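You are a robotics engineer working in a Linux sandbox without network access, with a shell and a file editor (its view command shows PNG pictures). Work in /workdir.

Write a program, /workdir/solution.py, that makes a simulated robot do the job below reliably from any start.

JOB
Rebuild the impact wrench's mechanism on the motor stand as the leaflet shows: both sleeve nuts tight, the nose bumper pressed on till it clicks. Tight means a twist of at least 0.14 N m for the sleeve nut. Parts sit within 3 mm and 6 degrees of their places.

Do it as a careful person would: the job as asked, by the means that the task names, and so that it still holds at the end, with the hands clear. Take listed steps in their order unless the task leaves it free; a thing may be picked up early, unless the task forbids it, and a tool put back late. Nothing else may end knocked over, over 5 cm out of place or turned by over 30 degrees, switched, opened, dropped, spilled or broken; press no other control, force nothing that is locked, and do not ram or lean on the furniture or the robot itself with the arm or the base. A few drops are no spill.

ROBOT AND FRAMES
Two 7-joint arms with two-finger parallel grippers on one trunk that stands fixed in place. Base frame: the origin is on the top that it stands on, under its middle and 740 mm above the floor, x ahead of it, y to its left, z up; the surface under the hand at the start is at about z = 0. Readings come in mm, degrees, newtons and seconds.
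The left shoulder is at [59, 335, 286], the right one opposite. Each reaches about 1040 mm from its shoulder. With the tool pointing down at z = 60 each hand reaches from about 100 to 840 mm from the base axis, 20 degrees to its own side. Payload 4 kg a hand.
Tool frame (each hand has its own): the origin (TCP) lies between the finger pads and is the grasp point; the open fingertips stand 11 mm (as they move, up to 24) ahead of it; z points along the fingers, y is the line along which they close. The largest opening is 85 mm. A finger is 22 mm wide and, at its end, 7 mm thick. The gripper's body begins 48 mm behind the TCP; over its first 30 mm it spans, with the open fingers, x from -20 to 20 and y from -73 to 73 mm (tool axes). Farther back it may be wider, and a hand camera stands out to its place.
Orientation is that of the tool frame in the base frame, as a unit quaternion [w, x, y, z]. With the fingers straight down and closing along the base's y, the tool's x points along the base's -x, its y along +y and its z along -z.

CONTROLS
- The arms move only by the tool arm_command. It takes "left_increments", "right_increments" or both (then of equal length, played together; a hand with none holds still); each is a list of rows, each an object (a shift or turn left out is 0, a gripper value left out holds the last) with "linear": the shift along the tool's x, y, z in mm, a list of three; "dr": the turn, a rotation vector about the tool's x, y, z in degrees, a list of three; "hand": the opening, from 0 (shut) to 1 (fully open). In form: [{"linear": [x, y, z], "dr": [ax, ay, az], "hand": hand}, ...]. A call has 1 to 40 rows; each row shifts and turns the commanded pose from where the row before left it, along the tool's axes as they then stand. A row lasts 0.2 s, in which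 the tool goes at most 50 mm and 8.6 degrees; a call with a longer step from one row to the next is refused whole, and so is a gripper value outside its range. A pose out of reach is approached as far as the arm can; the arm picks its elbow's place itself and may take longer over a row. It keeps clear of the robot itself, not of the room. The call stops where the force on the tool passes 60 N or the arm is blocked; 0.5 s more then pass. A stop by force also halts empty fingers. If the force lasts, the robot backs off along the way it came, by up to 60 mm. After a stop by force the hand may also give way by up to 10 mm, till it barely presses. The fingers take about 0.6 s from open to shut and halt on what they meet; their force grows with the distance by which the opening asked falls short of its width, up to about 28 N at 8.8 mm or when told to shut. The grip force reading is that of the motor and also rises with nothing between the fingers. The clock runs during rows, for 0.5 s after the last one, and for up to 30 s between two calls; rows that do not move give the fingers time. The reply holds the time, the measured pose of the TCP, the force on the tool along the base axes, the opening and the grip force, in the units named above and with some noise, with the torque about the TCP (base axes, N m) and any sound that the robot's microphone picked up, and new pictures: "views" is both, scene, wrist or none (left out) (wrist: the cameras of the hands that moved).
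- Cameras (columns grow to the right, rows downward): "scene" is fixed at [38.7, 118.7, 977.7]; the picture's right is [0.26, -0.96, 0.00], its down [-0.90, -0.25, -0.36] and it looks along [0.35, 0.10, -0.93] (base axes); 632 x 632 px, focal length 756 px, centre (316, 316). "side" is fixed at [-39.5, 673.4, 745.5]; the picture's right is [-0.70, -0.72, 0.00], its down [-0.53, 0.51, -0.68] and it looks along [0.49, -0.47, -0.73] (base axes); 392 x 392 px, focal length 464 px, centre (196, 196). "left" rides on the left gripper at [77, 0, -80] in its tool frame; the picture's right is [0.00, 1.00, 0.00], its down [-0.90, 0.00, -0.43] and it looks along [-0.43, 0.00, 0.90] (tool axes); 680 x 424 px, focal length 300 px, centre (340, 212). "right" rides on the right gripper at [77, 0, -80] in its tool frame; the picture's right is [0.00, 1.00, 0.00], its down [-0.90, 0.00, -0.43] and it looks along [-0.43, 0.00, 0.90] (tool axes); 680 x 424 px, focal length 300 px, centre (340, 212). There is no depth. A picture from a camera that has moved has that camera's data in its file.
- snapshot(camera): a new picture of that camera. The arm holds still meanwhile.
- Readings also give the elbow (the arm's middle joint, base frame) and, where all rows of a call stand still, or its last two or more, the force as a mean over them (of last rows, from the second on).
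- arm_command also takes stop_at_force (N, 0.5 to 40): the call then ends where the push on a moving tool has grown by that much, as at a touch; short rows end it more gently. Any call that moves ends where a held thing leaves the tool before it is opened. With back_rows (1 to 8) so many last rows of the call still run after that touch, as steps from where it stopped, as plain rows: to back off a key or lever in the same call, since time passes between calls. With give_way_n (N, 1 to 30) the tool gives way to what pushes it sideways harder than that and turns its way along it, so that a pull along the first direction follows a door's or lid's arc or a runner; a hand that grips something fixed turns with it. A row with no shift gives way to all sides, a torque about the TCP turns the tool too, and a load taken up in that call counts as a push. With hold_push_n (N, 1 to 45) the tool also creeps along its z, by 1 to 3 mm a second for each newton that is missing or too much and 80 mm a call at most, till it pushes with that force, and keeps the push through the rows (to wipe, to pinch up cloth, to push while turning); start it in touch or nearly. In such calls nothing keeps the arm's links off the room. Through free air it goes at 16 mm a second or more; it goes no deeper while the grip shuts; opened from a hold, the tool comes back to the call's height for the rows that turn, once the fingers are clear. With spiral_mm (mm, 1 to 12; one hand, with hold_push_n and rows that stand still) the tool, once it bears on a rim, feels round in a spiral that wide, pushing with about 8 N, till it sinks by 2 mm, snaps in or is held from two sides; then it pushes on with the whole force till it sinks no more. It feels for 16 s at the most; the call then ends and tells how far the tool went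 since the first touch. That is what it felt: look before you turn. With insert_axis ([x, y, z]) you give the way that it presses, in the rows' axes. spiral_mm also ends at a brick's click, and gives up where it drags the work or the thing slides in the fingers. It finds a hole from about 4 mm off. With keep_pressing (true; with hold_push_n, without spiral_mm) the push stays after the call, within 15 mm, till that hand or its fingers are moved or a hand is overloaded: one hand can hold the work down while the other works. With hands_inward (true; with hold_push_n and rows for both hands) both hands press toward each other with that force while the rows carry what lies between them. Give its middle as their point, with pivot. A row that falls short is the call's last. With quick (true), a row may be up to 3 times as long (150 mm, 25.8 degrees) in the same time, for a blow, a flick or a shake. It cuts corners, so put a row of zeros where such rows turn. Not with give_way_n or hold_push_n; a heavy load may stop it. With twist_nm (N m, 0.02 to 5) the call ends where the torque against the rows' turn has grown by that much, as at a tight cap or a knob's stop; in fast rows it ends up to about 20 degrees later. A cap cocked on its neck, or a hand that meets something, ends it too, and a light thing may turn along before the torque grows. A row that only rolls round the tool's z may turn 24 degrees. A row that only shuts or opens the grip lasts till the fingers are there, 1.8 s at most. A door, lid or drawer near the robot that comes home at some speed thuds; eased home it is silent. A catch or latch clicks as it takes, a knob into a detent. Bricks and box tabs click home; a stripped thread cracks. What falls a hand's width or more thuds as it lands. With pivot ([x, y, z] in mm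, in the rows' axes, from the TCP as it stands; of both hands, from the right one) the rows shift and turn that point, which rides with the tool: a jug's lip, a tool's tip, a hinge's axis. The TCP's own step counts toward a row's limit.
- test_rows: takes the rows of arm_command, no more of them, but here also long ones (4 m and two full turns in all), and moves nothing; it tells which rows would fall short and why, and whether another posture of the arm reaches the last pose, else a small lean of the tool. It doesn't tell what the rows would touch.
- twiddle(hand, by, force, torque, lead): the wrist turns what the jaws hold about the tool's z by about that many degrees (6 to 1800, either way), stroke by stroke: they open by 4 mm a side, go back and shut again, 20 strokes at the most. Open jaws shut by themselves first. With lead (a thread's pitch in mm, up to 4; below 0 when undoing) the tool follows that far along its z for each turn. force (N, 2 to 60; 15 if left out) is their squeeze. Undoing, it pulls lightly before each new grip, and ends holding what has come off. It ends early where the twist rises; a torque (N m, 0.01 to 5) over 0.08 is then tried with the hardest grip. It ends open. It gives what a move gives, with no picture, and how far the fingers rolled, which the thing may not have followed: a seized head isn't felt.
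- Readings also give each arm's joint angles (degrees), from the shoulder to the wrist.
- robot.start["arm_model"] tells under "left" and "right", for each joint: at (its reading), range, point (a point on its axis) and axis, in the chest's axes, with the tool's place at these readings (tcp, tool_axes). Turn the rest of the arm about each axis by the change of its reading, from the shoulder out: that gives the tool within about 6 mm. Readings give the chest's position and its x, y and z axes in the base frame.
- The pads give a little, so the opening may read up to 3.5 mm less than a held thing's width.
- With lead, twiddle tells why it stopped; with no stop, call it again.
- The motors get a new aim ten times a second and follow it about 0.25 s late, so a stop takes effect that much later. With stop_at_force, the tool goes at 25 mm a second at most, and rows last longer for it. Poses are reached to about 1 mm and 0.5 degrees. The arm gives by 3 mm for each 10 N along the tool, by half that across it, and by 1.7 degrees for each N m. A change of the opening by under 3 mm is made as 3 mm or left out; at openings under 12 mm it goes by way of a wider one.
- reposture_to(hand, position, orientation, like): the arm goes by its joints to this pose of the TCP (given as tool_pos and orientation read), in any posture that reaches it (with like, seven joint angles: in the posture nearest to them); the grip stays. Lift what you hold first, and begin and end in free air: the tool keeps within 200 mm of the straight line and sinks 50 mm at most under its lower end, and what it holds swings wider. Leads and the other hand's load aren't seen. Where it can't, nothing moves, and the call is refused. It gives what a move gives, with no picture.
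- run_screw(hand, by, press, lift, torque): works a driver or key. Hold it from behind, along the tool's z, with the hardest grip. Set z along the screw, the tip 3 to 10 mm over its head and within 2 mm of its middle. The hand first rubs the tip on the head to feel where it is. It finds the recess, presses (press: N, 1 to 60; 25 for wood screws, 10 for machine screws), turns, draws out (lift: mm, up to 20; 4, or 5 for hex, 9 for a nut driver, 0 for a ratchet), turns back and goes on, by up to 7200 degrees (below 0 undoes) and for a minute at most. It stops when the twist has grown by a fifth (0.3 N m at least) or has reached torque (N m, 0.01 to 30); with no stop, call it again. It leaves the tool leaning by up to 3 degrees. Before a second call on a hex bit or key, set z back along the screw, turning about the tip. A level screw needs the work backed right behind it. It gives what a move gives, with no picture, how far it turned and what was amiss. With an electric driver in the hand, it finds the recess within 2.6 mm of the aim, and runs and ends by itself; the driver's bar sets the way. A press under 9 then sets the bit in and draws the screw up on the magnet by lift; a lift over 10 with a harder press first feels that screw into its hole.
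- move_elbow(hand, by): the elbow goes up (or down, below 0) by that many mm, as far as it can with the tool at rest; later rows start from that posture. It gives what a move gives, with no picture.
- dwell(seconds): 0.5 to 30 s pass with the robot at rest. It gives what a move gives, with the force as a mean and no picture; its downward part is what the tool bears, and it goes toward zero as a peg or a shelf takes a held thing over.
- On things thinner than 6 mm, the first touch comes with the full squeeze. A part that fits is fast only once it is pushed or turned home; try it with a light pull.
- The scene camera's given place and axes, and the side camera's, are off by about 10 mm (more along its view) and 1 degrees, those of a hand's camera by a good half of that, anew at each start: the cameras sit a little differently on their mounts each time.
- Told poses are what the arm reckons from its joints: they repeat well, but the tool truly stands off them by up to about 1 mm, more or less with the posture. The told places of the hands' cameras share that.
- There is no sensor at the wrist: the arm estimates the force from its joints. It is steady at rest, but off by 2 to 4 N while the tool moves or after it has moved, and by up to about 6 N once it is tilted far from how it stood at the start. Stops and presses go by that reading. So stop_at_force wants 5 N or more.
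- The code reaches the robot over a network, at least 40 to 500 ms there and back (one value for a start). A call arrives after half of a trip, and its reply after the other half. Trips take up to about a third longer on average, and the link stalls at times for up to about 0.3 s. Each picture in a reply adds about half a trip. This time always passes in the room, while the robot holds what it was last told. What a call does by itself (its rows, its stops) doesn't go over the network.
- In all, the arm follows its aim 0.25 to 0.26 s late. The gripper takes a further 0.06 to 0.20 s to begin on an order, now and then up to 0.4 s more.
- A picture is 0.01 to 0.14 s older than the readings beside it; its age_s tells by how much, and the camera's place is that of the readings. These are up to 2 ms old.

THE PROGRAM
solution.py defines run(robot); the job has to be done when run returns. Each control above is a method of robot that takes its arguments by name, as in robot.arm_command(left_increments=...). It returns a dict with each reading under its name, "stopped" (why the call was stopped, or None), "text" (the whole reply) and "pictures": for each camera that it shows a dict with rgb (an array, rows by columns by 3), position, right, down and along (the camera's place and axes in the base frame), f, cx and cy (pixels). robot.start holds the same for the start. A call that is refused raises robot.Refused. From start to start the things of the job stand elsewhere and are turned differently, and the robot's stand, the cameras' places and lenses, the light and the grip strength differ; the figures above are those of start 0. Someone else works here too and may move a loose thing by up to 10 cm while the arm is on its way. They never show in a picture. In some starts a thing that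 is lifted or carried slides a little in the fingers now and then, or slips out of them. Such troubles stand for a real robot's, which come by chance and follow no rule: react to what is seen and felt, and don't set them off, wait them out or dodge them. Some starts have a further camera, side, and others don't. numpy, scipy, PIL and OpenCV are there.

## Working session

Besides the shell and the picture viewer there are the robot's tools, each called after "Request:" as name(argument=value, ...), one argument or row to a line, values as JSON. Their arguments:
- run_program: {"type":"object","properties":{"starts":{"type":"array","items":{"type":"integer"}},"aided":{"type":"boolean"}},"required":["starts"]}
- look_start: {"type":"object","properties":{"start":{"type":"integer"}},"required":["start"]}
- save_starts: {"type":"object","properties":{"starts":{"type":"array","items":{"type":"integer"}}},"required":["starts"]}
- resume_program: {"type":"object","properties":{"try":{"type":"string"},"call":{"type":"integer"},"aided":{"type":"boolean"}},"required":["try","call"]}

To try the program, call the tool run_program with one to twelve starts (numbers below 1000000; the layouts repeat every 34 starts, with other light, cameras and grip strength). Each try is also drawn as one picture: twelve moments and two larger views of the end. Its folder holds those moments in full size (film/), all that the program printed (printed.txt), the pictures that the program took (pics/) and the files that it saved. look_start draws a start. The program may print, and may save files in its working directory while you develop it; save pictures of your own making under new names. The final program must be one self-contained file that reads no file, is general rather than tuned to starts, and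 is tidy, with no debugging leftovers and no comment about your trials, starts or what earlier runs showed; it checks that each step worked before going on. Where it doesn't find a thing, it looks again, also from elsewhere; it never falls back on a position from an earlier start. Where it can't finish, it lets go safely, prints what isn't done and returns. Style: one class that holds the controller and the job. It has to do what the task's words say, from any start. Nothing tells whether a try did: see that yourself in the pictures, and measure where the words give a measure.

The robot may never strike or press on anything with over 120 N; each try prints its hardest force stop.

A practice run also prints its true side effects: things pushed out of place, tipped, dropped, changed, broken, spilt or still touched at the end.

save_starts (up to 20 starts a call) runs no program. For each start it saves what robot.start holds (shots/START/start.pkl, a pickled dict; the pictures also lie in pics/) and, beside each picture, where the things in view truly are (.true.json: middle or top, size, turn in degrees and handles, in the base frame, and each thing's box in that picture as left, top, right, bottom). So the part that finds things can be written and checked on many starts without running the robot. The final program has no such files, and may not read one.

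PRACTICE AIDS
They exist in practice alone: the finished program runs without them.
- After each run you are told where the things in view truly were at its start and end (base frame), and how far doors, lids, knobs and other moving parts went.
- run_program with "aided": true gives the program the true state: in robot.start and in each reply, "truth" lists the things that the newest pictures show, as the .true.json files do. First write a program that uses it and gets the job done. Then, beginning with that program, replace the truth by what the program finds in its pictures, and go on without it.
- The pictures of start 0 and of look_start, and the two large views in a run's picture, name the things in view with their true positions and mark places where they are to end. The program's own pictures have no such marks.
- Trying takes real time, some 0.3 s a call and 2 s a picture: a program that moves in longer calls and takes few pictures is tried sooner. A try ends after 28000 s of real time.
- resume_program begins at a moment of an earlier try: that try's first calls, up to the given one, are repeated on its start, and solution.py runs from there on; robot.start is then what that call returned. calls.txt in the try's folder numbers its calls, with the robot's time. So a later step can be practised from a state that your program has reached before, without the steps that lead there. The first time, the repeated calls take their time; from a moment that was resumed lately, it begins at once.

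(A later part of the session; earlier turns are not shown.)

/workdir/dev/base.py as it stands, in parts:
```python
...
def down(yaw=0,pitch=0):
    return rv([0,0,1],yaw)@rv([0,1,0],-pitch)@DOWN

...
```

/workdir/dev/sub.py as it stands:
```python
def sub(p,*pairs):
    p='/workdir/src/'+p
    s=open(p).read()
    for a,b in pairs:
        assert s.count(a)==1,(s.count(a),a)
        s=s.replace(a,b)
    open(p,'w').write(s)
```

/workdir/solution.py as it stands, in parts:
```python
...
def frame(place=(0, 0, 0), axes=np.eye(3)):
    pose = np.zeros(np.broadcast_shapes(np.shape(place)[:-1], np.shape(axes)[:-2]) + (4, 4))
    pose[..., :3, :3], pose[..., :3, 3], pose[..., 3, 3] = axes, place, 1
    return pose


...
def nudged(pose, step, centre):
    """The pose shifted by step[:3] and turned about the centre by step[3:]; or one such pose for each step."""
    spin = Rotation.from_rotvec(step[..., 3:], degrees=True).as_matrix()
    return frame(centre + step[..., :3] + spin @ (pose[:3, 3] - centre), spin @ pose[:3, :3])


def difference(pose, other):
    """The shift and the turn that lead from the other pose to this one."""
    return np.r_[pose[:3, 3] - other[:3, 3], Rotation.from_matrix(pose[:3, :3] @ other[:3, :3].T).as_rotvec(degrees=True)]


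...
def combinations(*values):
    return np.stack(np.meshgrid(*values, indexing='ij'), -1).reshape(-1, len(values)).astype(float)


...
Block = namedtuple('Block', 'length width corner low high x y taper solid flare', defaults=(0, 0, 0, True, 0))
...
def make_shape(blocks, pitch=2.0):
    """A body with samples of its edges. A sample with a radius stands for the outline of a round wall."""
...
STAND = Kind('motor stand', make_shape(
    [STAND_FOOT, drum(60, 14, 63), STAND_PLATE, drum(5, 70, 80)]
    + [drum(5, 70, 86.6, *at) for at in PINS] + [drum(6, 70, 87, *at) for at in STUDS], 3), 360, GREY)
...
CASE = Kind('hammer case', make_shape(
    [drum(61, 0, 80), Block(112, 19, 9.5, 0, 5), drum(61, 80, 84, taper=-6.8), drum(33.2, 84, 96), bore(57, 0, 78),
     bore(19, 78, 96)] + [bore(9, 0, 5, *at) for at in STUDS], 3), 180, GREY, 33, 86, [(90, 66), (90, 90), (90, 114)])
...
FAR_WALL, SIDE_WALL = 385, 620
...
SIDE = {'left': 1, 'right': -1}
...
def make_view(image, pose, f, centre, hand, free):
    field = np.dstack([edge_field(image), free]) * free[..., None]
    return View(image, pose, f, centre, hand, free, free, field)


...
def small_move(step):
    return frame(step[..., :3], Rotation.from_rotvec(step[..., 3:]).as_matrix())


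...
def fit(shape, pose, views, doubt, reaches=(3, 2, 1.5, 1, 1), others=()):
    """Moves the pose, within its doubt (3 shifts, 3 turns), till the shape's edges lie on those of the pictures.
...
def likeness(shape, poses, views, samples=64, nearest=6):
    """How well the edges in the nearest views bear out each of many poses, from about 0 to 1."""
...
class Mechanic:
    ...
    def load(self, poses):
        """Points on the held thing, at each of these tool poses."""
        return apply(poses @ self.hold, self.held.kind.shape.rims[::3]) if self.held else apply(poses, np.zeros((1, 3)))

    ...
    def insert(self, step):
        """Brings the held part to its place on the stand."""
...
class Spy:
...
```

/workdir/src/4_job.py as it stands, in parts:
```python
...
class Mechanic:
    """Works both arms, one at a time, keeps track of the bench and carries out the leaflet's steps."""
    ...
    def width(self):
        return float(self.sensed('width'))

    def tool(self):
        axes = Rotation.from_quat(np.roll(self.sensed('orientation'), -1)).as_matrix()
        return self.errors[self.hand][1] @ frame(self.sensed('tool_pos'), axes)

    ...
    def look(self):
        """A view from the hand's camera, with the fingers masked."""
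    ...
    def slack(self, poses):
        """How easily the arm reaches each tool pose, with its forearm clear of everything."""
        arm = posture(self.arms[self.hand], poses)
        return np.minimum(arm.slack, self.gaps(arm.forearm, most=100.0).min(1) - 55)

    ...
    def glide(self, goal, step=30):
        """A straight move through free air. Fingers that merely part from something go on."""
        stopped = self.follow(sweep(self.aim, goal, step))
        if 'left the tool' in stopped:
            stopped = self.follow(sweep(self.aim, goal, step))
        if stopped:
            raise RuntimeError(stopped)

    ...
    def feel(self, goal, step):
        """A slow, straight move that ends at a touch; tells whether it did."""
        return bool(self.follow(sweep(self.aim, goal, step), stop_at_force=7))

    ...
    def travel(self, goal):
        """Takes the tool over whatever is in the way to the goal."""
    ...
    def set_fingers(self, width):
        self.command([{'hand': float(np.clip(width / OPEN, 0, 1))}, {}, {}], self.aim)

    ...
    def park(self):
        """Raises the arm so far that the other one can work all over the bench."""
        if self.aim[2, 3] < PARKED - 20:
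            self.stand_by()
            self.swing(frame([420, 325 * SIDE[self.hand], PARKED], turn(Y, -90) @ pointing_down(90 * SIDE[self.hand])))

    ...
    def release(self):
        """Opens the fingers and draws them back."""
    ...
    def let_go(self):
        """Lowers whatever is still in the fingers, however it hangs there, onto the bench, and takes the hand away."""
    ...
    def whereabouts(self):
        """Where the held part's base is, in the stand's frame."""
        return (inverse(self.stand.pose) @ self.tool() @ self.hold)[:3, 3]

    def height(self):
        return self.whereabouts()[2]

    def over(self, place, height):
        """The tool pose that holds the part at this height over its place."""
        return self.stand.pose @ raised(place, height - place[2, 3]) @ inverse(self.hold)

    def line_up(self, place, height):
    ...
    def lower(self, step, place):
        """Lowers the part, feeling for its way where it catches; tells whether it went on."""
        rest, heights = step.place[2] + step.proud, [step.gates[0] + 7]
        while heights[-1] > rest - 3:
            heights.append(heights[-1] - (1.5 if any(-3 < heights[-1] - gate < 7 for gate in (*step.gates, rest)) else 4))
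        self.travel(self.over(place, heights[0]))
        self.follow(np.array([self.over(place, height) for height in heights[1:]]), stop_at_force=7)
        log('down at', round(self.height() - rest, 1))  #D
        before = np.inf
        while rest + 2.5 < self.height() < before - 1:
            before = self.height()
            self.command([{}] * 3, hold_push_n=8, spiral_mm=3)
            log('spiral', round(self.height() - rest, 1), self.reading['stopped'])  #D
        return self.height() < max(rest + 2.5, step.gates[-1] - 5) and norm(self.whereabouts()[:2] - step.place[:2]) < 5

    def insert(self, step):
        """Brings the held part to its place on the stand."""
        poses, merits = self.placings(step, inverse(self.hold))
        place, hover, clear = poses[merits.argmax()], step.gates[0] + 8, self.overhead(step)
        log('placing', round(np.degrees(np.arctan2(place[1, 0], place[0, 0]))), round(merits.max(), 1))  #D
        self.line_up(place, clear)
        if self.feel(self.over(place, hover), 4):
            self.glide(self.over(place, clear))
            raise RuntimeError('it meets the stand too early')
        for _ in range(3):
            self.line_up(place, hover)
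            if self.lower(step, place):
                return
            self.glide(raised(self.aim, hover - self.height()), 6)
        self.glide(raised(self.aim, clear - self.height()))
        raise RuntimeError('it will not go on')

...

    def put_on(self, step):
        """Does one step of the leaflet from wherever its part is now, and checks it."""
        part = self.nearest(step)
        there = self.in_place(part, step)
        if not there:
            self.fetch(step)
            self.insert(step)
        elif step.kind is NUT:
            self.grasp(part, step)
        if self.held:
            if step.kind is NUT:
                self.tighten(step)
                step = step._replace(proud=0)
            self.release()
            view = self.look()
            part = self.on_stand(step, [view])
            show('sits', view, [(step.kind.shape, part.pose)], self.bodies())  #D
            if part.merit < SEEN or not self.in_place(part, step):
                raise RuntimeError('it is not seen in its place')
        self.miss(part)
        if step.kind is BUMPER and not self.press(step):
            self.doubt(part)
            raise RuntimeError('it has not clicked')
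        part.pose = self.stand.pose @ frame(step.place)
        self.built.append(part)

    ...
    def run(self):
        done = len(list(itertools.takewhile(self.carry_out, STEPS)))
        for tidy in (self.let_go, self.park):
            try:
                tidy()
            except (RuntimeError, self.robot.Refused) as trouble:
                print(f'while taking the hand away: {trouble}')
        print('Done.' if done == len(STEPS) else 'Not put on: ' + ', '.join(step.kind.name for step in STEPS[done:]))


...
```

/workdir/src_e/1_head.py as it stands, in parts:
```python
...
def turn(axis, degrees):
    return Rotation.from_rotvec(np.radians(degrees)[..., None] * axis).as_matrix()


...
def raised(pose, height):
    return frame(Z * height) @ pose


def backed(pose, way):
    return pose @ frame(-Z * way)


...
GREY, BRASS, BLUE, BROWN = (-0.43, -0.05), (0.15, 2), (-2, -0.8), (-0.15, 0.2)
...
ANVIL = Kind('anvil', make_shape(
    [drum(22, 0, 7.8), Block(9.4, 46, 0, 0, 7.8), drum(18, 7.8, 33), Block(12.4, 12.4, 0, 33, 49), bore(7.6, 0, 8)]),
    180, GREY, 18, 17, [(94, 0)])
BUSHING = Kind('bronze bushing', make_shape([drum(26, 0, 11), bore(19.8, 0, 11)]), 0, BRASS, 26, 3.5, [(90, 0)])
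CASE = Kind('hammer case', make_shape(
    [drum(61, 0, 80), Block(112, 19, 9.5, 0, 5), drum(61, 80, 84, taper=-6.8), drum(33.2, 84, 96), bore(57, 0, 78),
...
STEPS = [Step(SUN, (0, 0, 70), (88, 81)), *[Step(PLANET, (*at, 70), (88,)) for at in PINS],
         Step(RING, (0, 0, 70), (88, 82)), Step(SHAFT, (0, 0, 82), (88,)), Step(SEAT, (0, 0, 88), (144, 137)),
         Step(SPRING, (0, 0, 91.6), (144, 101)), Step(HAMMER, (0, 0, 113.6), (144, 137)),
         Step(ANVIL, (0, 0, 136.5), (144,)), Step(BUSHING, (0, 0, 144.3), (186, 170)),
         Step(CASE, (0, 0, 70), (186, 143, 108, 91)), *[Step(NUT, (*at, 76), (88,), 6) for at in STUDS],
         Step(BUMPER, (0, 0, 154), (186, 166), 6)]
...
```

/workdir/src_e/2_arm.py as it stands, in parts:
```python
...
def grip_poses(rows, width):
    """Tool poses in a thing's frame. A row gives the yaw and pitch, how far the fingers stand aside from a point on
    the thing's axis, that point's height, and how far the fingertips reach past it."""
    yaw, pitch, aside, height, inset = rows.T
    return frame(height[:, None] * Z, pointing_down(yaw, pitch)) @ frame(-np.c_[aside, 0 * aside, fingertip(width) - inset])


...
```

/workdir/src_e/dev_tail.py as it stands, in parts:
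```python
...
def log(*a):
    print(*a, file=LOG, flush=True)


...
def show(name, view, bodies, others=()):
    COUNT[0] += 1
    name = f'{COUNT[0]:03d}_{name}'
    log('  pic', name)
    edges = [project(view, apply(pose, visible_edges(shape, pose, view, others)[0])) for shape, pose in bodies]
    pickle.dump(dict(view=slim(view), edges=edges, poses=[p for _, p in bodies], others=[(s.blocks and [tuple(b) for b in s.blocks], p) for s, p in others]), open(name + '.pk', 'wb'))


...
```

```bash
cd /workdir; for d in runs/03[3-9]* runs/04*; do echo -n "$(basename $d): "; awk '/^=====/{k=$2$3} /^down at/{ if ($3>1.5||$3<-2) printf "%s:%s ",k,$3} /^spiral/{printf "(sp %s) ",$2}' $d/log.txt; echo; done; ls runs/041_start98 | grep -v '\.pk$'; cat dev/bump_test.py | head -60
```

```text
033_start56: nosebumper:-3.6 
034_start56: nosebumper:-3.6 
035_start58: nosebumper:2.9 (sp -6.1) 
035_start61: camshaft:4.3 (sp 2.9) (sp 1.6) nosebumper:3.0 (sp -5.2) 
035_start66: sungear:9.5 (sp 0.1) planetgear:15.5 (sp -0.3) planetgear:15.9 (sp -0.2) camshaft:3.4 (sp 0.3) springseat:47.3 (sp -0.3) sleevenut:8.9 (sp -0.4) nosebumper:-3.8 
035_start90: nosebumper:-3.7 
036_start35: planetgear:17.2 (sp -0.1) planetgear:16.0 (sp -0.1) planetgear:17.2 (sp 10.5) (sp -0.9) nosebumper:-3.8 
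036_start37: planetgear:15.9 (sp -0.3) nosebumper:-3.6 
036_start44: planetgear:16.2 (sp -0.0) 
036_start45: planetgear:15.6 (sp 0.5) planetgear:16.3 (sp 0.2) camshaft:4.2 (sp 0.6) nosebumper:-4.0 
036_start51: nosebumper:2.9 (sp -6.0) 
036_start63: planetgear:16.0 (sp -0.1) planetgear:10.8 (sp -1.0) nosebumper:-3.7 
037_start112: nosebumper:-4.6 
037_start40: nosebumper:2.9 (sp -6.2) 
037_start78: sungear:9.7 (sp -0.2) planetgear:15.2 (sp -0.5) planetgear:15.8 (sp -0.3) planetgear:16.3 (sp -0.3) camshaft:4.0 (sp -1.8) nosebumper:-4.3 
037_start97: sleevenut:7.1 (sp -2.0) nosebumper:-3.5 
038_start70: planetgear:17.1 (sp 0.2) planetgear:16.0 (sp -0.1) springseat:45.4 (sp 0.2) nosebumper:-4.2 
038_start73: nosebumper:-2.7 
038_start76: planetgear:16.2 (sp 0.3) nosebumper:-4.3 
038_start77: sungear:9.8 (sp 0.7) planetgear:16.1 (sp 0.4) nosebumper:-4.3 
038_start80: camshaft:3.4 (sp -0.5) nosebumper:2.4 
038_start82: nosebumper:-3.8 
039_start84: nosebumper:3.2 (sp -5.8) 
039_start86: camshaft:3.7 (sp -0.9) nosebumper:-4.1 
039_start87: nosebumper:-3.8 
039_start88: planetgear:17.6 (sp -0.3) hammerspring:8.4 (sp -0.9) sleevenut:7.5 (sp 0.3) nosebumper:1.8 
039_start89: hammercase:17.1 (sp -0.2) nosebumper:-3.7 
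039_start93: nosebumper:-4.1 
040_start68: nosebumper:1.8 
040_start72: nosebumper:2.3 
040_start75: sungear:10.4 (sp 0.2) planetgear:17.0 (sp 0.0) nosebumper:-4.0 
040_start81: camshaft:3.7 (sp 3.2) camshaft:3.4 (sp 2.9) camshaft:2.7 (sp 2.8) nosebumper:-4.2 
040_start83: planetgear:16.1 (sp -0.2) nosebumper:-3.4 
040_start91: nosebumper:-4.2 
041_start100: planetgear:15.4 (sp -0.8) planetgear:16.3 (sp -0.4) nosebumper:2.2 
041_start101: planetgear:16.1 (sp -0.4) planetgear:15.2 (sp -0.9) nosebumper:-4.2 
041_start128: planetgear:17.1 (sp -0.2) planetgear:15.6 (sp -0.7) nosebumper:-3.5 
041_start96: planetgear:15.4 (sp -2.0) nosebumper:2.7 (sp -5.1) 
041_start98: planetgear:11.0 (sp -0.3) hammercase:19.1 (sp 17.2) (sp 9.8) (sp 9.1) hammercase:17.4 (sp 16.8) hammercase:17.1 (sp 16.6) hammercase:17.2 (sp 0.1) nosebumper:-2.6 
041_start99: nosebumper:2.6 (sp -3.8) 
calls.txt
film
film.png
log.txt
pics
printed.txt
solution.py


def run(robot):
    j = Mechanic(Spy(robot))
    T = robot.start['truth']
    get = lambda T, n: [t for t in T if n in t['name']]
    j.hand = 'right'; j.aim = j.tool()
    c = np.array(get(T, 'bumper')[0]['centre'], float)
    for w in (36, 33.5, 31, 27, 20):
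        goal = frame(c + [0, 0, -6.4 + 4 + fingertip(42)], pointing_down(0))
        j.swing(raised(goal, 150)); j.set_fingers(54); j.glide(raised(goal, 20)); j.feel(goal, 3)
        j.set_fingers(w); out = [(j.width(), float(j.sensed('gripper_force')))]
        j.glide(raised(goal, 20), 8); out.append((j.width(), float(j.sensed('gripper_force'))))
        j.glide(raised(goal, 210), 30); out.append((j.width(), float(j.sensed('gripper_force'))))
        j.glide(frame([40, 60, 0]) @ raised(goal, 210) @ frame(axes=turn(Z, 40)), 35); out.append((j.width(), float(j.sensed('gripper_force'))))
        j.call('dwell', j.aim, seconds=15); out.append((j.width(), float(j.sensed('gripper_force'))))
        j.glide(raised(goal, 210), 35)
        v = j.look(); show('hand', v, [(BUMPER.shape, j.tool() @ inverse(goal) @ frame(c - [0, 0, 6.4]))])
        t = get(TRUTH[0], 'bumper')
        print(w, out, t and (np.array(t[0]['centre']) - c - [0, 0, 210], t[0]['tilt']))
        j.glide(raised(goal, 5)); j.set_fingers(54); j.glide(raised(goal, 60)); j.look()
        c = np.array(get(TRUTH[0], 'bumper')[0]['centre'], float)
```

```bash
cd /workdir; python3 dev/sh.py 041_start98 080_sits 087_sits 092_hand 094_hand 096_hand 103_hand 105_sits 093_stand -c 4 -s 380; ls runs/041_start98/*.pk | tail -22
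```

```text
runs/041_start98/102_stand.pk
runs/041_start98/103_hand.pk
runs/041_start98/104_stand.pk
runs/041_start98/105_sits.pk
runs/041_start98/106_sight.pk
runs/041_start98/107_hand.pk
runs/041_start98/108_hand.pk
runs/041_start98/109_stand.pk
runs/041_start98/110_hand.pk
runs/041_start98/111_stand.pk
runs/041_start98/112_sits.pk
runs/041_start98/113_sight.pk
runs/041_start98/114_hand.pk
runs/041_start98/115_hand.pk
runs/041_start98/116_stand.pk
runs/041_start98/117_hand.pk
runs/041_start98/118_stand.pk
runs/041_start98/119_sits.pk
runs/041_start98/120_sight.pk
runs/041_start98/121_stand.pk
runs/041_start98/122_stand.pk
runs/041_start98/123_sits.pk
```

View /workdir/pics/m.png

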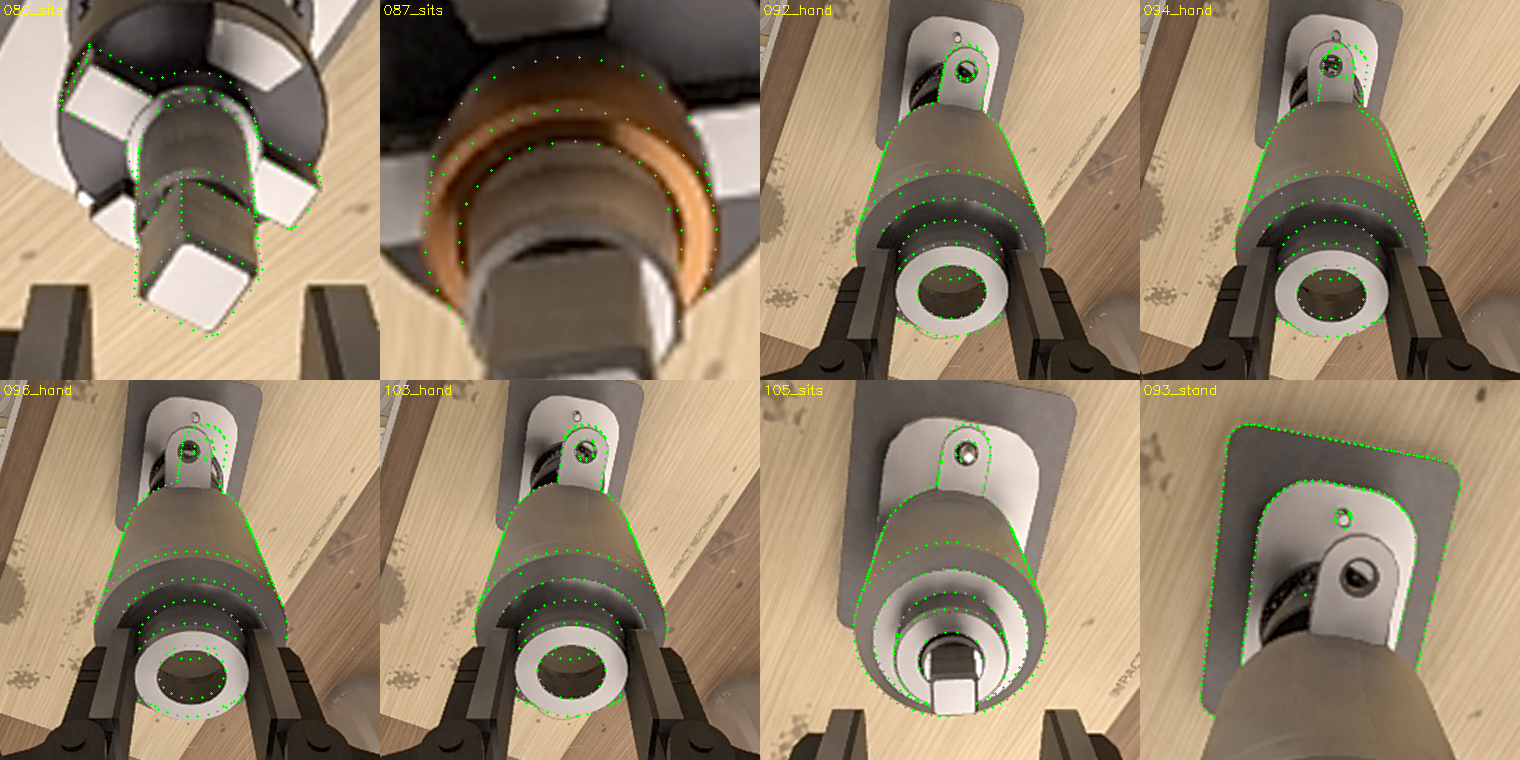

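```bash
cd /workdir; cat > dev/sq.py <<'E'
import sys,pickle,glob,os
os.chdir('/tmp'); sys.path.insert(0,'/workdir')
import numpy as np
from solution import *
import solution as S
true={68:1,72:0,75:0,81:0,83:1,91:1,128:1,96:0,98:11,99:-1,101:0,100:2,89:4}
shapes={'plain':make_shape([Block(12.4,12.4,0,33,49)],1),
 'small':make_shape([Block(11.8,11.8,0,33,49)],1),
 'chamf':make_shape([Block(12.4,12.4,0,33,48),Block(12.4,12.4,0,48,49,taper=-0.7)],1)}
for st,t in true.items():
    d=sorted(glob.glob(f'/workdir/runs/0[34]*_start{st}'))[-1]
    fs=sorted(glob.glob(d+'/*_sits.pk'))
    out=[]
    for f in fs[-1:]:
        D=pickle.load(open(f,'rb')); v=D['view']
        view=make_view(np.float32(v['rgb'])/255,v['pose'],v['f'],v['centre'],v['hand'],np.float32(v['free']))
        stand=D['others'][0][1]
        pose0=stand@frame((0,0,136.5))
        for name,sh in shapes.items():
            poses=nudged(pose0,combinations([-1,0,1],[-1,0,1],[0],[0],[0],range(-45,45,3)),pose0[:3,3])
            p=poses[likeness(sh,poses,[view]).argmax()]
            p,share=fit(sh,p,[view],[1,1,.5,.1,.1,6],(2,1.5,1,1),[(CASE.shape,stand@frame((0,0,70)))])
            dd=difference(inverse(stand)@p,frame((0,0,136.5)))
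            out.append(f'{name} {dd[5]:5.1f} ({share:.2f}) {dd[:3].round(1)}')
    print(st,t,' | '.join(out))
E
python3 dev/sq.py; python3 dev/sh.py 041_start98 123_sits 121_stand -c 2 -s 500 -n
```

```text
68 1 plain   0.0 (0.35) [-0.1 -1.3 -0.1] | small   1.0 (0.39) [-0.1 -0.9  0. ] | chamf   0.3 (0.35) [ 0.3 -0.6  0. ]
72 0 plain   2.0 (0.47) [-1.4  1.4 -0.1] | small   1.5 (0.46) [-1.2  1.1  0. ] | chamf   2.5 (0.44) [-0.8  0.9  0. ]
75 0 plain   0.5 (0.34) [ 1.4  0.5 -0.1] | small  -0.9 (0.28) [1.  0.4 0. ] | chamf   0.6 (0.32) [1. 0. 0.]
81 0 plain   0.7 (0.23) [-1.5 -0.5 -0. ] | small   0.6 (0.19) [-1.2 -0.7 -0. ] | chamf  -0.6 (0.19) [-0.9 -0.7  0. ]
83 1 plain   0.9 (0.27) [-1.3 -1.  -0. ] | small  -0.3 (0.31) [-1.5 -1.6 -0.1] | chamf   2.0 (0.24) [-1.  -0.8  0. ]
91 1 plain   0.9 (0.46) [-1.5  0.1 -0. ] | small   3.2 (0.32) [-1.1  0.3 -0. ] | chamf   0.9 (0.41) [-0.8  0.1  0. ]
128 1 plain   4.6 (0.25) [ 0.1 -0.4 -0.1] | small   0.4 (0.43) [ 0.4 -0.5 -0.1] | chamf   8.9 (0.32) [ 0.1 -0.1 -0. ]
96 0 plain  -3.2 (0.37) [ 0.3  0.4 -0. ] | small  -1.1 (0.41) [-0.9  0.7  0. ] | chamf  -2.1 (0.43) [-0.4  0.4 -0.1]
98 11 plain  10.1 (0.49) [-0.8 -0.1 -0.1] | small  10.9 (0.48) [-0.6  0.2 -0.1] | chamf  10.2 (0.47) [-0.2 -0.1 -0.1]
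99 -1 plain  -1.4 (0.26) [0.  1.  0.1] | small  -0.3 (0.22) [-0.3  0.4  0.1] | chamf   0.6 (0.27) [-0.6  0.1  0.1]
101 0 plain  -1.6 (0.28) [ 0.6 -1.6 -0. ] | small   0.1 (0.35) [ 0.2 -1.3 -0.1] | chamf   0.8 (0.36) [-0.2 -1.  -0. ]
100 2 plain   1.5 (0.43) [-0.9 -0.6 -0. ] | small  -0.4 (0.46) [-0.7 -0.9 -0. ] | chamf  -0.0 (0.41) [-0.3 -0.4 -0.1]
89 4 plain   6.8 (0.34) [-0.2  1.6 -0.1] | small   6.1 (0.37) [-0.1  1.2 -0. ] | chamf   7.2 (0.34) [0.2 1.1 0. ]
```

View /workdir/pics/m.png

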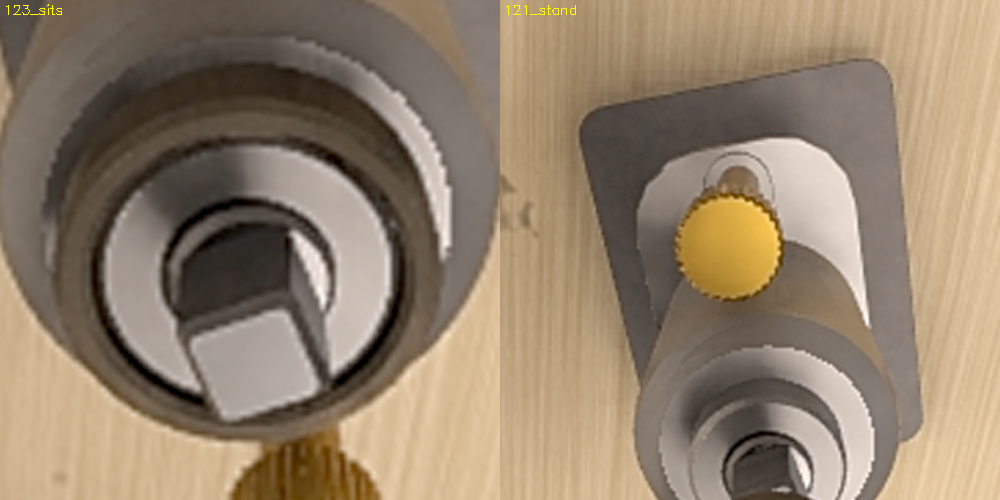

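```bash
cd /workdir; cat > dev/sq.py <<'E'
import sys,pickle,glob,os
os.chdir('/tmp'); sys.path.insert(0,'/workdir')
import numpy as np
from solution import *
true={68:1,72:0,75:0,81:0,83:1,91:1,128:1,96:0,98:11,99:-1,101:0,100:2,89:4}
data=[]
for st,t in true.items():
    d=sorted(glob.glob(f'/workdir/runs/0[34]*_start{st}'))[-1]
    D=pickle.load(open(sorted(glob.glob(d+'/*_sits.pk'))[-1],'rb')); v=D['view']
    data.append((t,make_view(np.float32(v['rgb'])/255,v['pose'],v['f'],v['centre'],v['hand'],np.float32(v['free'])),D['others'][0][1]))
for side,top,h in [(12.4,10,47.5),(12.4,10.5,47.5),(12.4,11,47.5),(12.4,10.5,48),(12.4,10.5,47),(0,10,0),(0,10.5,0),(0,11,0),(0,11.5,0),(12.7,10.7,48)]:
    sh=make_shape([Block(side,side,0,33,h),Block(top,top,0,h,49)] if side else [Block(top,top,0,48.7,49)],.8)
    E=[];Sh=[];O=[]
    for t,view,stand in data:
        pose0=stand@frame((0,0,136.5))
        poses=nudged(pose0,combinations([-1,0,1],[-1,0,1],[0],[0],[0],range(-45,45,3)),pose0[:3,3])
        p=poses[likeness(sh,poses,[view]).argmax()]
        p,share=fit(sh,p,[view],[1,1,.5,.1,.1,6],(2,1.5,1,1),[(CASE.shape,stand@frame((0,0,70)))])
        dd=difference(inverse(stand)@p,frame((0,0,136.5)))
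        E.append(dd[5]-t);Sh.append(share);O.append(norm(dd[:2]))
    print(side,top,h,np.round(E,1),'rms',np.sqrt(np.mean(np.square(E))).round(2),'share',np.mean(Sh).round(2),np.min(Sh).round(2),'off',np.mean(O).round(1))
E
python3 dev/sq.py
```

```text
12.4 10 47.5 [-0.6  2.1 -0.3  1.9 -1.  -0.   1.5 -3.  -0.9  0.9 -0.  -1.1  2.2] rms 1.49 share 0.33 0.2 off 0.7
12.4 10.5 47.5 [-0.4  1.6 -0.1  1.5 -2.4 -0.2  0.5 -1.3 -0.7  4.4  1.7 -1.6  2.3] rms 1.82 share 0.35 0.21 off 0.6
12.4 11 47.5 [-0.5  3.8  0.7  1.8  2.2 -0.2  0.5 -1.9 -0.6 -2.3  0.6 -1.9  2.7] rms 1.84 share 0.33 0.19 off 0.8
12.4 10.5 48 [-1.8  2.  -0.6  1.4  1.5 -0.1  2.  -1.6 -1.1 -0.1  1.7 -1.3  2.3] rms 1.49 share 0.33 0.2 off 0.7
12.4 10.5 47 [-0.5  2.3  0.1  0.   1.4  0.   0.3 -2.5 -0.8 -2.6  1.7 -1.6  1.9] rms 1.53 share 0.35 0.18 off 0.7
0 10 0 [-1.  -2.4 -1.4 -0.2 -0.9 -1.9 -0.8  0.2 -0.6  2.  -0.5 -1.7  0.5] rms 1.27 share 0.4 0.27 off 0.7
0 10.5 0 [-0.4 -0.9 -3.2 -1.4 -0.1 -1.4 -0.8 -1.6 -0.3  2.1  0.4 -1.7 -1.9] rms 1.52 share 0.52 0.3 off 0.7
0 11 0 [ 0.2  0.3 -1.2 -1.5  3.2 -0.9 -1.2 -1.3  2.   1.  -1.  -1.4  0. ] rms 1.41 share 0.46 0.22 off 0.8
0 11.5 0 [-2.8  1.3 -1.3 -2.2 -1.9 -0.6 -0.2 -0.5 -1.5  1.4 -0.3 -1.8 -0. ] rms 1.46 share 0.38 0.27 off 1.1
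12.7 10.7 48 [-1.1  2.5  0.6 -3.2  1.3  0.2  2.  -2.4 -0.4 -1.3  0.4 -0.8  3.3] rms 1.83 share 0.31 0.15 off 0.7
```

```bash
cd /workdir; cat > /tmp/ed.py <<'E'
exec(open('/workdir/dev/sub.py').read())
sub('1_head.py',
("""    180, GREY, 18, 17, [(94, 0)])
""","""    180, GREY, 18, 17, [(94, 0)])
ANVIL_END = make_shape([Block(10.5, 10.5, 0, 48.7, 49)], 0.8)
"""))
sub('4_job.py',
("""    def height(self):
        return self.whereabouts()[2]
""","""    def height(self):
        return self.whereabouts()[2]

    def astray(self, step):
        \"\"\"Whether the held part has been dragged aside from its place.\"\"\"
        return norm(self.whereabouts()[:2] - step.place[:2]) > 5
"""),
("""        while rest + 2.5 < self.height() < before - 1:
""","""        while rest + 2.5 < self.height() < before - 1 and not self.astray(step):
"""),
("""step.gates[-1] - 5) and norm(self.whereabouts()[:2] - step.place[:2]) < 5
""","""step.gates[-1] - 5) and not self.astray(step)
"""),
("""            self.glide(raised(self.aim, hover - self.height()), 6)
        self.glide(raised(self.aim, clear - self.height()))
""","""            dragged = self.astray(step)
            if dragged:
                self.feel(self.over(place, self.height() + 2), 2)
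            self.glide(raised(self.aim, hover - self.height()), 6)
            if dragged:
                break
        self.glide(raised(self.aim, clear - self.height()))
"""),
("""    def put_on(self, step):
""","""    def anvil_turn(self, place):
        \"\"\"How far the anvil's square end is seen to be turned from its place.\"\"\"
        views = [self.look()]
        poses = nudged(place, combinations([-1, 0, 1], [-1, 0, 1], [0], [0], [0], range(-45, 45, 3)), place[:3, 3])
        pose, share = fit(ANVIL_END, poses[likeness(ANVIL_END, poses, views).argmax()], views, [1, 1, 0.5, 0.1, 0.1, 6])
        log('anvil turn', difference(pose, place), round(share, 2))  #D
        show('square', views[0], [(ANVIL_END, pose)])  #D
        if share < 0.15:
            raise RuntimeError("the anvil's end is not seen")
        return difference(pose, place)[5]

    def square_anvil(self):
        \"\"\"Turns the anvil back by its square end, if the case has turned it on its way down.\"\"\"
        if len(self.built) < len(STEPS):
            return
        place = next(thing.pose for thing in self.built if thing.kind is ANVIL)
        tools = place @ grip_poses(combinations(range(0, 360, 90), [0], [0], [37], [0]), 12.4)
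        tool, self.opening = tools[self.slack(backed(tools, 30)).argmax()], 28
        for _ in range(4):
            self.set_fingers(self.opening)
            self.travel(backed(tool, 30))
            turned = self.anvil_turn(place)
            if abs(turned) < 3:
                return
            grip = tool @ frame(axes=turn(Z, -turned))
            self.glide(backed(grip, 22))
            if not self.feel(grip, 3):
                self.set_fingers(0)
                if self.width() < 14.5:
                    self.glide(tool)
        self.release()
        raise RuntimeError('the anvil may be turned out of its place')

    def put_on(self, step):
"""),
("""        for tidy in (self.let_go, self.park):
""","""        for tidy in (self.let_go, self.square_anvil, self.park):
"""),
("while taking the hand away: {trouble}","while finishing: {trouble}"))
E
python3 /tmp/ed.py; python3 build.py; tail -12 runs/041_start98/calls.txt | cut -c1-160; tail -14 runs/041_start98/log.txt | cut -c1-200; grep -E '^(calibration|board|cloth)' runs/041_start98/log.txt; tail -6 runs/039_start89/calls.txt | cut -c1-160
```

```text
dev 1763 lines
526 1353.8 s arm_command
527 1354.0 s snapshot
528 1356.0 s arm_command
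529 1357.3 s arm_command
530 1358.3 s arm_command
531 1362.8 s arm_command
532 1365.2 s arm_command
533 1367.0 s arm_command
534 1368.8 s arm_command
535 1370.1 s arm_command
536 1381.3 s reposture_to
537 1384.3 s reposture_to
  pic 123_sits
   > 1356.0 r arm_com 3  [386.9 153.2 242.4] [-0.2  0.2  0.4  0.1  0.   0. ] F [-1.2, -1.1, 1.7] Tz -0.12 w 33.2 0.1 j [61, 40, 11, 60, -7, 80, -135]  
travel [387.   153.01 227.11] 242 False
   > 1357.3 r arm_com 3  [386.9 153.  242.2] [-0.1 -0.   0.1  0.2  0.  -0.1] F [0.1, -0.6, 1.6] Tz -0.06 w 33.2 0.0 j [59, 40, 6, 59, -4, 80, -117]  
   > 1358.3 r arm_com 1  [387.2 153.2 227.7] [ 0.2  0.2  0.6  0.2  0.  -0.1] F [0.0, -0.9, 1.7] Tz 0.11 w 33.2 0.0 j [59, 41, 6, 61, -4, 78, -116]  
   > 1362.8 r arm_com 19 {'stop_at_force': 7} [387.1 153.  202.6] [ 0.1 -0.   2.5  0.2  0.  -0.1] F [-1.3, -2.1, 4.9] Tz 0.21 w 33.2 0.2 j [59, 42, 6, 64, -4, 74, -116]  
touch 0.5
   > 1365.2 r arm_com 8 {'hold_push_n': 26} [388.  153.9 201.3]  F [-3.9, -6.2, 25.8] Tz 0.14 w 31.9 3.1 j [59, 42, 6, 65, -5, 74, -116]  snap
pressed -0.8 snap
   > 1367.0 r arm_com 6  [386.4 152.3 230.9] [ -0.6  -0.7 -16.2  -0.2  -0.    0. ] F [1.4, -0.6, 1.1] Tz -0.11 w 34.0 0.1 j [59, 41, 7, 61, -4, 78, -116]  
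   > 1368.8 r arm_com 3  [386.6 152.5 230.2] [ 0.2  0.2 -0.7 -0.2  0.3 -0. ] F [0.9, -0.7, 2.0] Tz 0.01 w 48.8 0.0 j [59, 41, 7, 60, -4, 79, -116]  
   > 1370.1 r arm_com 3  [386.  152.2 299.4] [-0.4 -0.1 -0.6 -0.2  0.3 -0. ] F [0.6, -0.9, 2.5] Tz 0.04 w 48.8 0.2 j [59, 40, 7, 50, -4, 91, -117]  
   > 1381.3 r repostu 0  [ 330.  -330.3  380.1] [-0.  -0.3  0.1  0.  -0.  -0.2] F [-0.1, -1.8, 2.0] Tz 0.1 w 48.8 0.1 j [2, -6, 2, 99, 0, 87, 90]  
   > 1384.3 r repostu 0  [ 419.9 -325.3  910.6] [-0.1 -0.3  0.6 -0.2  0.2 -0.2] F [-3.8, -1.1, 2.2] Tz 0.16 w 48.8 0.1 j [6, -22, 0, 63, 8, 49, 85]  
calibration 6169 -0.13 [-0.9   4.81  9.6   5.42  2.21 -5.84  0.04 -0.02  0.57] [-3.08 -1.06 -1.49 -2.32  4.84 -4.71 -0.04  0.01 -0.58]
board [365.01 164.78  -0.01]
cloth [ -50.   -500.      0.01]
475 1159.9 s arm_command
476 1161.5 s arm_command
477 1162.9 s arm_command
478 1164.0 s arm_command
479 1165.5 s reposture_to
480 1168.2 s reposture_to
```

```bash
cd /workdir; cat > /tmp/ed.py <<'E'
exec(open('/workdir/dev/sub.py').read())
sub('4_job.py',
("""        self.release()
        raise RuntimeError('the anvil may""","""        raise RuntimeError('the anvil may"""),
("(self.let_go, self.square_anvil, self.park)","(self.square_anvil, self.let_go, self.park)"))
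E
python3 /tmp/ed.py; cat > dev/sq_harness.py <<'E'
import sys,glob,pickle,re,numpy as np,subprocess
d=glob.glob('/workdir/runs/'+sys.argv[1])[0]
L=open(d+'/log.txt').read().splitlines()
cal=[l for l in L if l.startswith('calibration')][0]; sink=float(cal.split()[2])
errs=[np.array(x.split(),float) for x in re.findall(r'\[(.*?)\]',cal)]
board=np.array(re.findall(r'\[(.*?)\]',[l for l in L if l.startswith('board')][0])[0].split(),float)
D=pickle.load(open(sorted(glob.glob(d+'/*_sits.pk'))[-1],'rb'))
subprocess.run(['python3','/workdir/build.py'])
open('/workdir/solution.py','a').write(f'''

def run(robot):
    j = Mechanic(Spy(robot))
    errs = np.array({[e.tolist() for e in errs]}) * ([1] * 3 + [1e-3] * 3 + [1] * 3)
    j.errors = {{h: (small_move(e[:6]), frame(e[6:] + Z * {sink})) for h, e in zip(SIDE, errs)}}
    j.hand = {D['view']['hand']!r}; j.aim = j.tool(); j.board = frame({board.tolist()})
    for arm in j.arms.values(): arm.wall = j.board[1, 3] - SIDE_WALL
    j.stand = SimpleNamespace(kind=STAND, pose=np.array({D['others'][0][1].tolist()}))
    j.built = [SimpleNamespace(kind=s.kind, pose=j.stand.pose @ frame(s.place)) for s in STEPS]
    j.square_anvil(); j.let_go(); j.park()
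''')
E
python3 dev/sq_harness.py 041_start98
```

```text
dev 1762 lines
```

Request:
resume_program(
  try="041_start98",
  call=534,
)

```text
start 98: the program ran to its end; ended at 1398 s after 14 calls; force stops 0; side effects: none; picture: runs/042_start98/film.png
truly, at the start (base frame, mm): motor stand middle [388.0, 153.0, 57.0], turned 106.0 degrees; sun gear middle [294.0, 240.0, 18.0], turned -5.0 degrees; planet gear middle [302.0, 413.0, 18.0], turned 37.0 degrees; planet gear middle [306.0, 373.0, 18.0], turned 11.0 degrees; planet gear middle [355.0, 517.0, 18.0], turned 152.0 degrees; ring gear middle [358.0, 309.0, 18.0], turned -90.0 degrees; cam shaft middle [381.0, 403.0, 43.0], turned -158.0 degrees; spring seat middle [220.0, 431.0, 16.0], turned 64.0 degrees; hammer spring middle [486.0, 306.0, 23.0], turned -49.0 degrees; impact hammer middle [458.0, 375.0, 26.0], turned -127.0 degrees; square drive anvil middle [197.0, 106.0, 25.0], turned 98.0 degrees; bronze bushing middle [301.0, -4.0, 18.0], turned -67.0 degrees; hammer case middle [446.0, -26.0, 60.0], turned -90.0 degrees; sleeve nut middle [358.0, 24.0, 55.0], turned -90.0 degrees; sleeve nut middle [358.0, -46.0, 55.0], turned -90.0 degrees; nose bumper middle [270.0, -114.0, 19.0], turned 67.0 degrees
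truly, at the end (base frame, mm): motor stand middle [388.0, 153.0, 57.0], turned 107.0 degrees; sun gear middle [388.0, 153.0, 88.0], turned 74.0 degrees; planet gear middle [374.0, 149.0, 88.0], turned 95.0 degrees; planet gear middle [398.0, 143.0, 88.0], turned -13.0 degrees; planet gear middle [391.0, 167.0, 88.0], turned 97.0 degrees; ring gear middle [387.0, 153.0, 88.0], turned 18.0 degrees; cam shaft middle [387.0, 153.0, 125.0], turned -13.0 degrees; spring seat middle [387.0, 153.0, 106.0], turned 66.0 degrees; hammer spring middle [387.0, 153.0, 115.0], turned 7.0 degrees; impact hammer middle [387.0, 154.0, 140.0], turned -71.0 degrees; square drive anvil middle [388.0, 154.0, 172.0], turned -74.0 degrees; bronze bushing middle [388.0, 154.0, 161.0], turned 50.0 degrees; hammer case middle [388.0, 154.0, 130.0], turned -73.0 degrees; sleeve nut middle [401.0, 109.0, 131.0], turned -9.0 degrees; sleeve nut middle [375.0, 197.0, 131.0], turned -82.0 degrees; nose bumper middle [388.0, 154.0, 173.0], turned -128.0 degrees
```

```bash
cd /workdir; cut -c1-200 runs/042_start98/log.txt; python3 dev/sq_harness.py 039_start89
```

```text
   > 1370.5 r arm_com 3  [386.5 152.5 230.1] [ 0.   0.  -0.1  0.   0.   0. ] F [0.9, -0.7, 2.0] Tz 0.01 w 27.9 0.0 j [59, 41, 7, 60, -4, 79, -116]  
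travel [387.01 153.01 240.11] 240 False
   > 1371.4 r arm_com 1  [386.3 152.5 240.4] [-0.2  0.   0.3 -0.   0.   0. ] F [0.1, -1.0, 1.2] Tz -0.11 w 27.9 0.0 j [59, 41, 7, 59, -4, 81, -116]  
   > 1372.5 r arm_com 2  [386.2 152.9 240.4] [-0.8 -0.1  0.3  0.2 -0.1  0.1] F [-1.2, -2.5, 2.4] Tz 0.0 w 27.9 0.1 j [60, 40, 9, 60, -6, 80, -126]  
anvil turn [-0.02 -0.07 -0.06 -0.    0.   11.2 ] 0.79
  pic 001_square
   > 1374.0 r arm_com 2  [386.8 152.5 232.1] [-0.2 -0.5 -0.   0.  -0.2  0. ] F [-0.6, -1.2, 2.3] Tz 0.2 w 27.9 0.0 j [59, 41, 7, 61, -4, 78, -115]  
   > 1376.3 r arm_com 8 {'stop_at_force': 7} [387.1 152.9 210.1] [ 0.1 -0.1 -0.   0.  -0.2 -0.1] F [-0.2, -1.8, 1.0] Tz 0.2 w 27.9 0.1 j [59, 41, 7, 64, -4, 75, -115]  
   > 1378.1 r arm_com 3  [387.  153.1 211.1] [-0.   0.1  1.   0.1 -0.2 -0.1] F [0.2, -1.7, 2.4] Tz 0.16 w 12.7 40.0 j [59, 41, 7, 64, -4, 75, -115]  
   > 1379.2 r arm_com 2  [387.  153.1 211.1] [-0.   0.1  1.   0.1 -0.2 -0. ] F [-1.0, -1.1, 5.0] Tz 0.23 w 12.7 39.8 j [60, 41, 9, 64, -6, 75, -125]  
   > 1380.7 r arm_com 3  [386.8 152.9 210.9] [-0.2 -0.1  0.7  0.1 -0.2 -0. ] F [-0.3, -1.6, 2.3] Tz 0.2 w 27.9 0.1 j [60, 41, 9, 64, -6, 75, -125]  
travel [387.01 153.01 240.11] 240 False
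   > 1381.6 r arm_com 1  [386.5 152.8 240.3] [-0.5 -0.2  0.2 -0.  -0.1  0.1] F [-1.8, -1.5, 1.5] Tz 0.09 w 27.6 0.1 j [60, 40, 9, 60, -6, 80, -125]  
anvil turn [ 0.16 -0.06 -0.13 -0.   -0.   -0.35] 0.75
  pic 002_square
   > 1383.1 r arm_com 2  [386.3 153.2 300.1] [-0.7  0.2  0.1  0.2 -0.2 -0. ] F [-1.1, -1.7, 0.7] Tz 0.05 w 27.9 0.1 j [60, 39, 10, 51, -6, 90, -126]  
   > 1394.9 r repostu 0  [ 329.8 -329.9  380.4] [-0.2  0.1  0.4 -0.1 -0.1 -0. ] F [-0.1, -1.4, 2.1] Tz -0.05 w 27.9 0.0 j [2, -6, 2, 99, 0, 87, 90]  
   > 1397.9 r repostu 0  [ 419.8 -324.5  910. ] [-0.2  0.5 -0.   0.   0.1  0.1] F [-4.8, 0.6, 4.2] Tz -0.22 w 27.6 0.1 j [7, -22, 1, 64, 8, 49, 85]  
dev 1762 lines
```

Request:
resume_program(
  try="039_start89",
  call=477,
)

```text
start 89: the program ran to its end; ended at 1181 s after 14 calls; force stops 0; side effects: none; picture: runs/043_start89/film.png
truly, at the start (base frame, mm): motor stand middle [381.0, -136.0, 57.0], turned -90.0 degrees; sun gear middle [269.0, 56.0, 18.0], turned 98.0 degrees; planet gear middle [172.0, 25.0, 6.0], turned 80.0 degrees; planet gear middle [262.0, -42.0, 18.0], turned -17.0 degrees; planet gear middle [214.0, 144.0, 6.0], turned -77.0 degrees; ring gear middle [356.0, 21.0, 18.0], turned 52.0 degrees; cam shaft middle [376.0, 99.0, 43.0], turned 94.0 degrees; spring seat middle [341.0, 195.0, 19.0], turned -112.0 degrees; hammer spring middle [481.0, -182.0, 23.0], turned 47.0 degrees; impact hammer middle [459.0, 76.0, 26.0], turned -55.0 degrees; square drive anvil middle [342.0, -448.0, 37.0], turned 7.0 degrees; bronze bushing middle [244.0, -297.0, 18.0], turned 124.0 degrees; hammer case middle [445.0, -286.0, 60.0], turned -118.0 degrees; sleeve nut middle [358.0, -276.0, 55.0], turned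 -90.0 degrees; sleeve nut middle [358.0, -346.0, 55.0], turned -90.0 degrees; nose bumper middle [221.0, -473.0, 16.0], turned 49.0 degrees
truly, at the end (base frame, mm): motor stand middle [381.0, -136.0, 57.0], turned -90.0 degrees; sun gear middle [381.0, -136.0, 88.0], turned -59.0 degrees; planet gear middle [374.0, -123.0, 88.0], turned 120.0 degrees; planet gear middle [396.0, -136.0, 88.0], turned -116.0 degrees; planet gear middle [374.0, -148.0, 88.0], turned 59.0 degrees; ring gear middle [381.0, -136.0, 88.0], turned -13.0 degrees; cam shaft middle [381.0, -136.0, 125.0], turned 30.0 degrees; spring seat middle [381.0, -136.0, 106.0], turned -166.0 degrees; hammer spring middle [381.0, -136.0, 115.0], turned 37.0 degrees; impact hammer middle [382.0, -135.0, 140.0], turned -90.0 degrees; square drive anvil middle [381.0, -136.0, 172.0], turned 91.0 degrees; bronze bushing middle [381.0, -136.0, 161.0], turned -175.0 degrees; hammer case middle [381.0, -136.0, 130.0], turned 89.0 degrees; sleeve nut middle [381.0, -90.0, 131.0], turned -89.0 degrees; sleeve nut middle [381.0, -182.0, 131.0], turned 125.0 degrees; nose bumper middle [381.0, -136.0, 173.0], turned -103.0 degrees
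```

```bash
cd /workdir; cut -c1-200 runs/043_start89/log.txt
```

```text
   > 1164.3 r arm_com 3  [ 380.8 -134.4  247. ] [-0.7 -0.5  0.1  0.   0.   0. ] F [-0.2, 0.6, -0.5] Tz -0.11 w 28.4 0.0 j [18, 14, -16, 103, 4, 64, 80]  
travel [ 381.41 -134.65  240.11] 247 False
   > 1165.6 r arm_com 4  [ 381.1 -135.5  247.3] [-0.3 -0.8  0.4  0.2 -0.  -0.3] F [-0.1, 0.0, 0.0] Tz 0.01 w 28.4 0.0 j [21, 13, -12, 103, 3, 64, 56]  
   > 1166.4 r arm_com 1  [ 381.3 -135.3  240.5] [-0.1 -0.6  0.4  0.1  0.1 -0.3] F [0.6, 1.1, -0.1] Tz -0.03 w 28.4 0.0 j [21, 14, -12, 104, 3, 63, 56]  
anvil turn [ 1.06  0.54  0.07  0.   -0.    3.58] 0.32
  pic 001_square
   > 1167.5 r arm_com 1  [ 381.5 -135.1  232.1] [ 0.1 -0.4  0.   0.1  0.1 -0.3] F [-0.9, 1.1, 0.2] Tz -0.17 w 28.4 0.0 j [21, 14, -12, 105, 3, 61, 59]  
   > 1169.6 r arm_com 8 {'stop_at_force': 7} [ 381.1 -135.3  209.7] [-0.3 -0.6 -0.4  0.1  0.1 -0.3] F [-1.7, 1.2, 0.5] Tz -0.06 w 28.4 0.0 j [21, 16, -12, 107, 4, 57, 58]  
   > 1171.0 r arm_com 3  [ 381.1 -135.3  209.8] [-0.3 -0.6 -0.3  0.1  0.1 -0.2] F [-1.6, 1.2, 0.8] Tz -0.05 w 12.8 39.7 j [21, 16, -12, 107, 4, 57, 58]  
   > 1171.8 r arm_com 1  [ 381.  -135.1  209.8] [-0.4 -0.4 -0.3 -0.1 -0.1  0.2] F [-1.0, 0.7, 0.5] Tz -0.01 w 12.8 39.7 j [22, 16, -12, 107, 4, 57, 55]  
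   > 1173.2 r arm_com 3  [ 380.9 -135.1  209.8] [-0.5 -0.4 -0.3 -0.1 -0.1  0.1] F [-1.3, 0.9, 0.4] Tz -0.02 w 27.9 0.0 j [22, 16, -12, 107, 4, 57, 55]  
travel [ 381.41 -134.65  240.11] 240 False
   > 1174.1 r arm_com 2  [ 381.2 -134.4  240.3] [-0.1  0.3  0.2 -0.1 -0.1  0.1] F [-1.5, 1.6, -0.5] Tz -0.12 w 27.9 0.1 j [21, 14, -12, 104, 3, 63, 56]  
anvil turn [ 1.21  0.16 -0.02 -0.    0.    0.35] 0.33
  pic 002_square
   > 1175.3 r arm_com 2  [ 381.6 -135.1  300.5] [ 0.3 -0.4  0.5 -0.1 -0.2  0.1] F [-1.2, 1.1, -0.4] Tz -0.14 w 27.9 0.0 j [21, 11, -12, 96, 2, 74, 56]  
   > 1177.8 r repostu 0  [ 329.9 -330.5  380.1] [-0.1 -0.5  0.1  0.  -0.2 -0.1] F [0.4, 0.4, -0.5] Tz 0.11 w 27.9 0.0 j [2, -6, 2, 99, 0, 88, 90]  
   > 1180.5 r repostu 0  [ 419.5 -324.7  910.3] [-0.5  0.3  0.3  0.1  0.2  0.1] F [0.7, 2.9, -2.5] Tz -0.54 w 27.9 0.0 j [7, -22, 1, 63, 8, 49, 85]  
```

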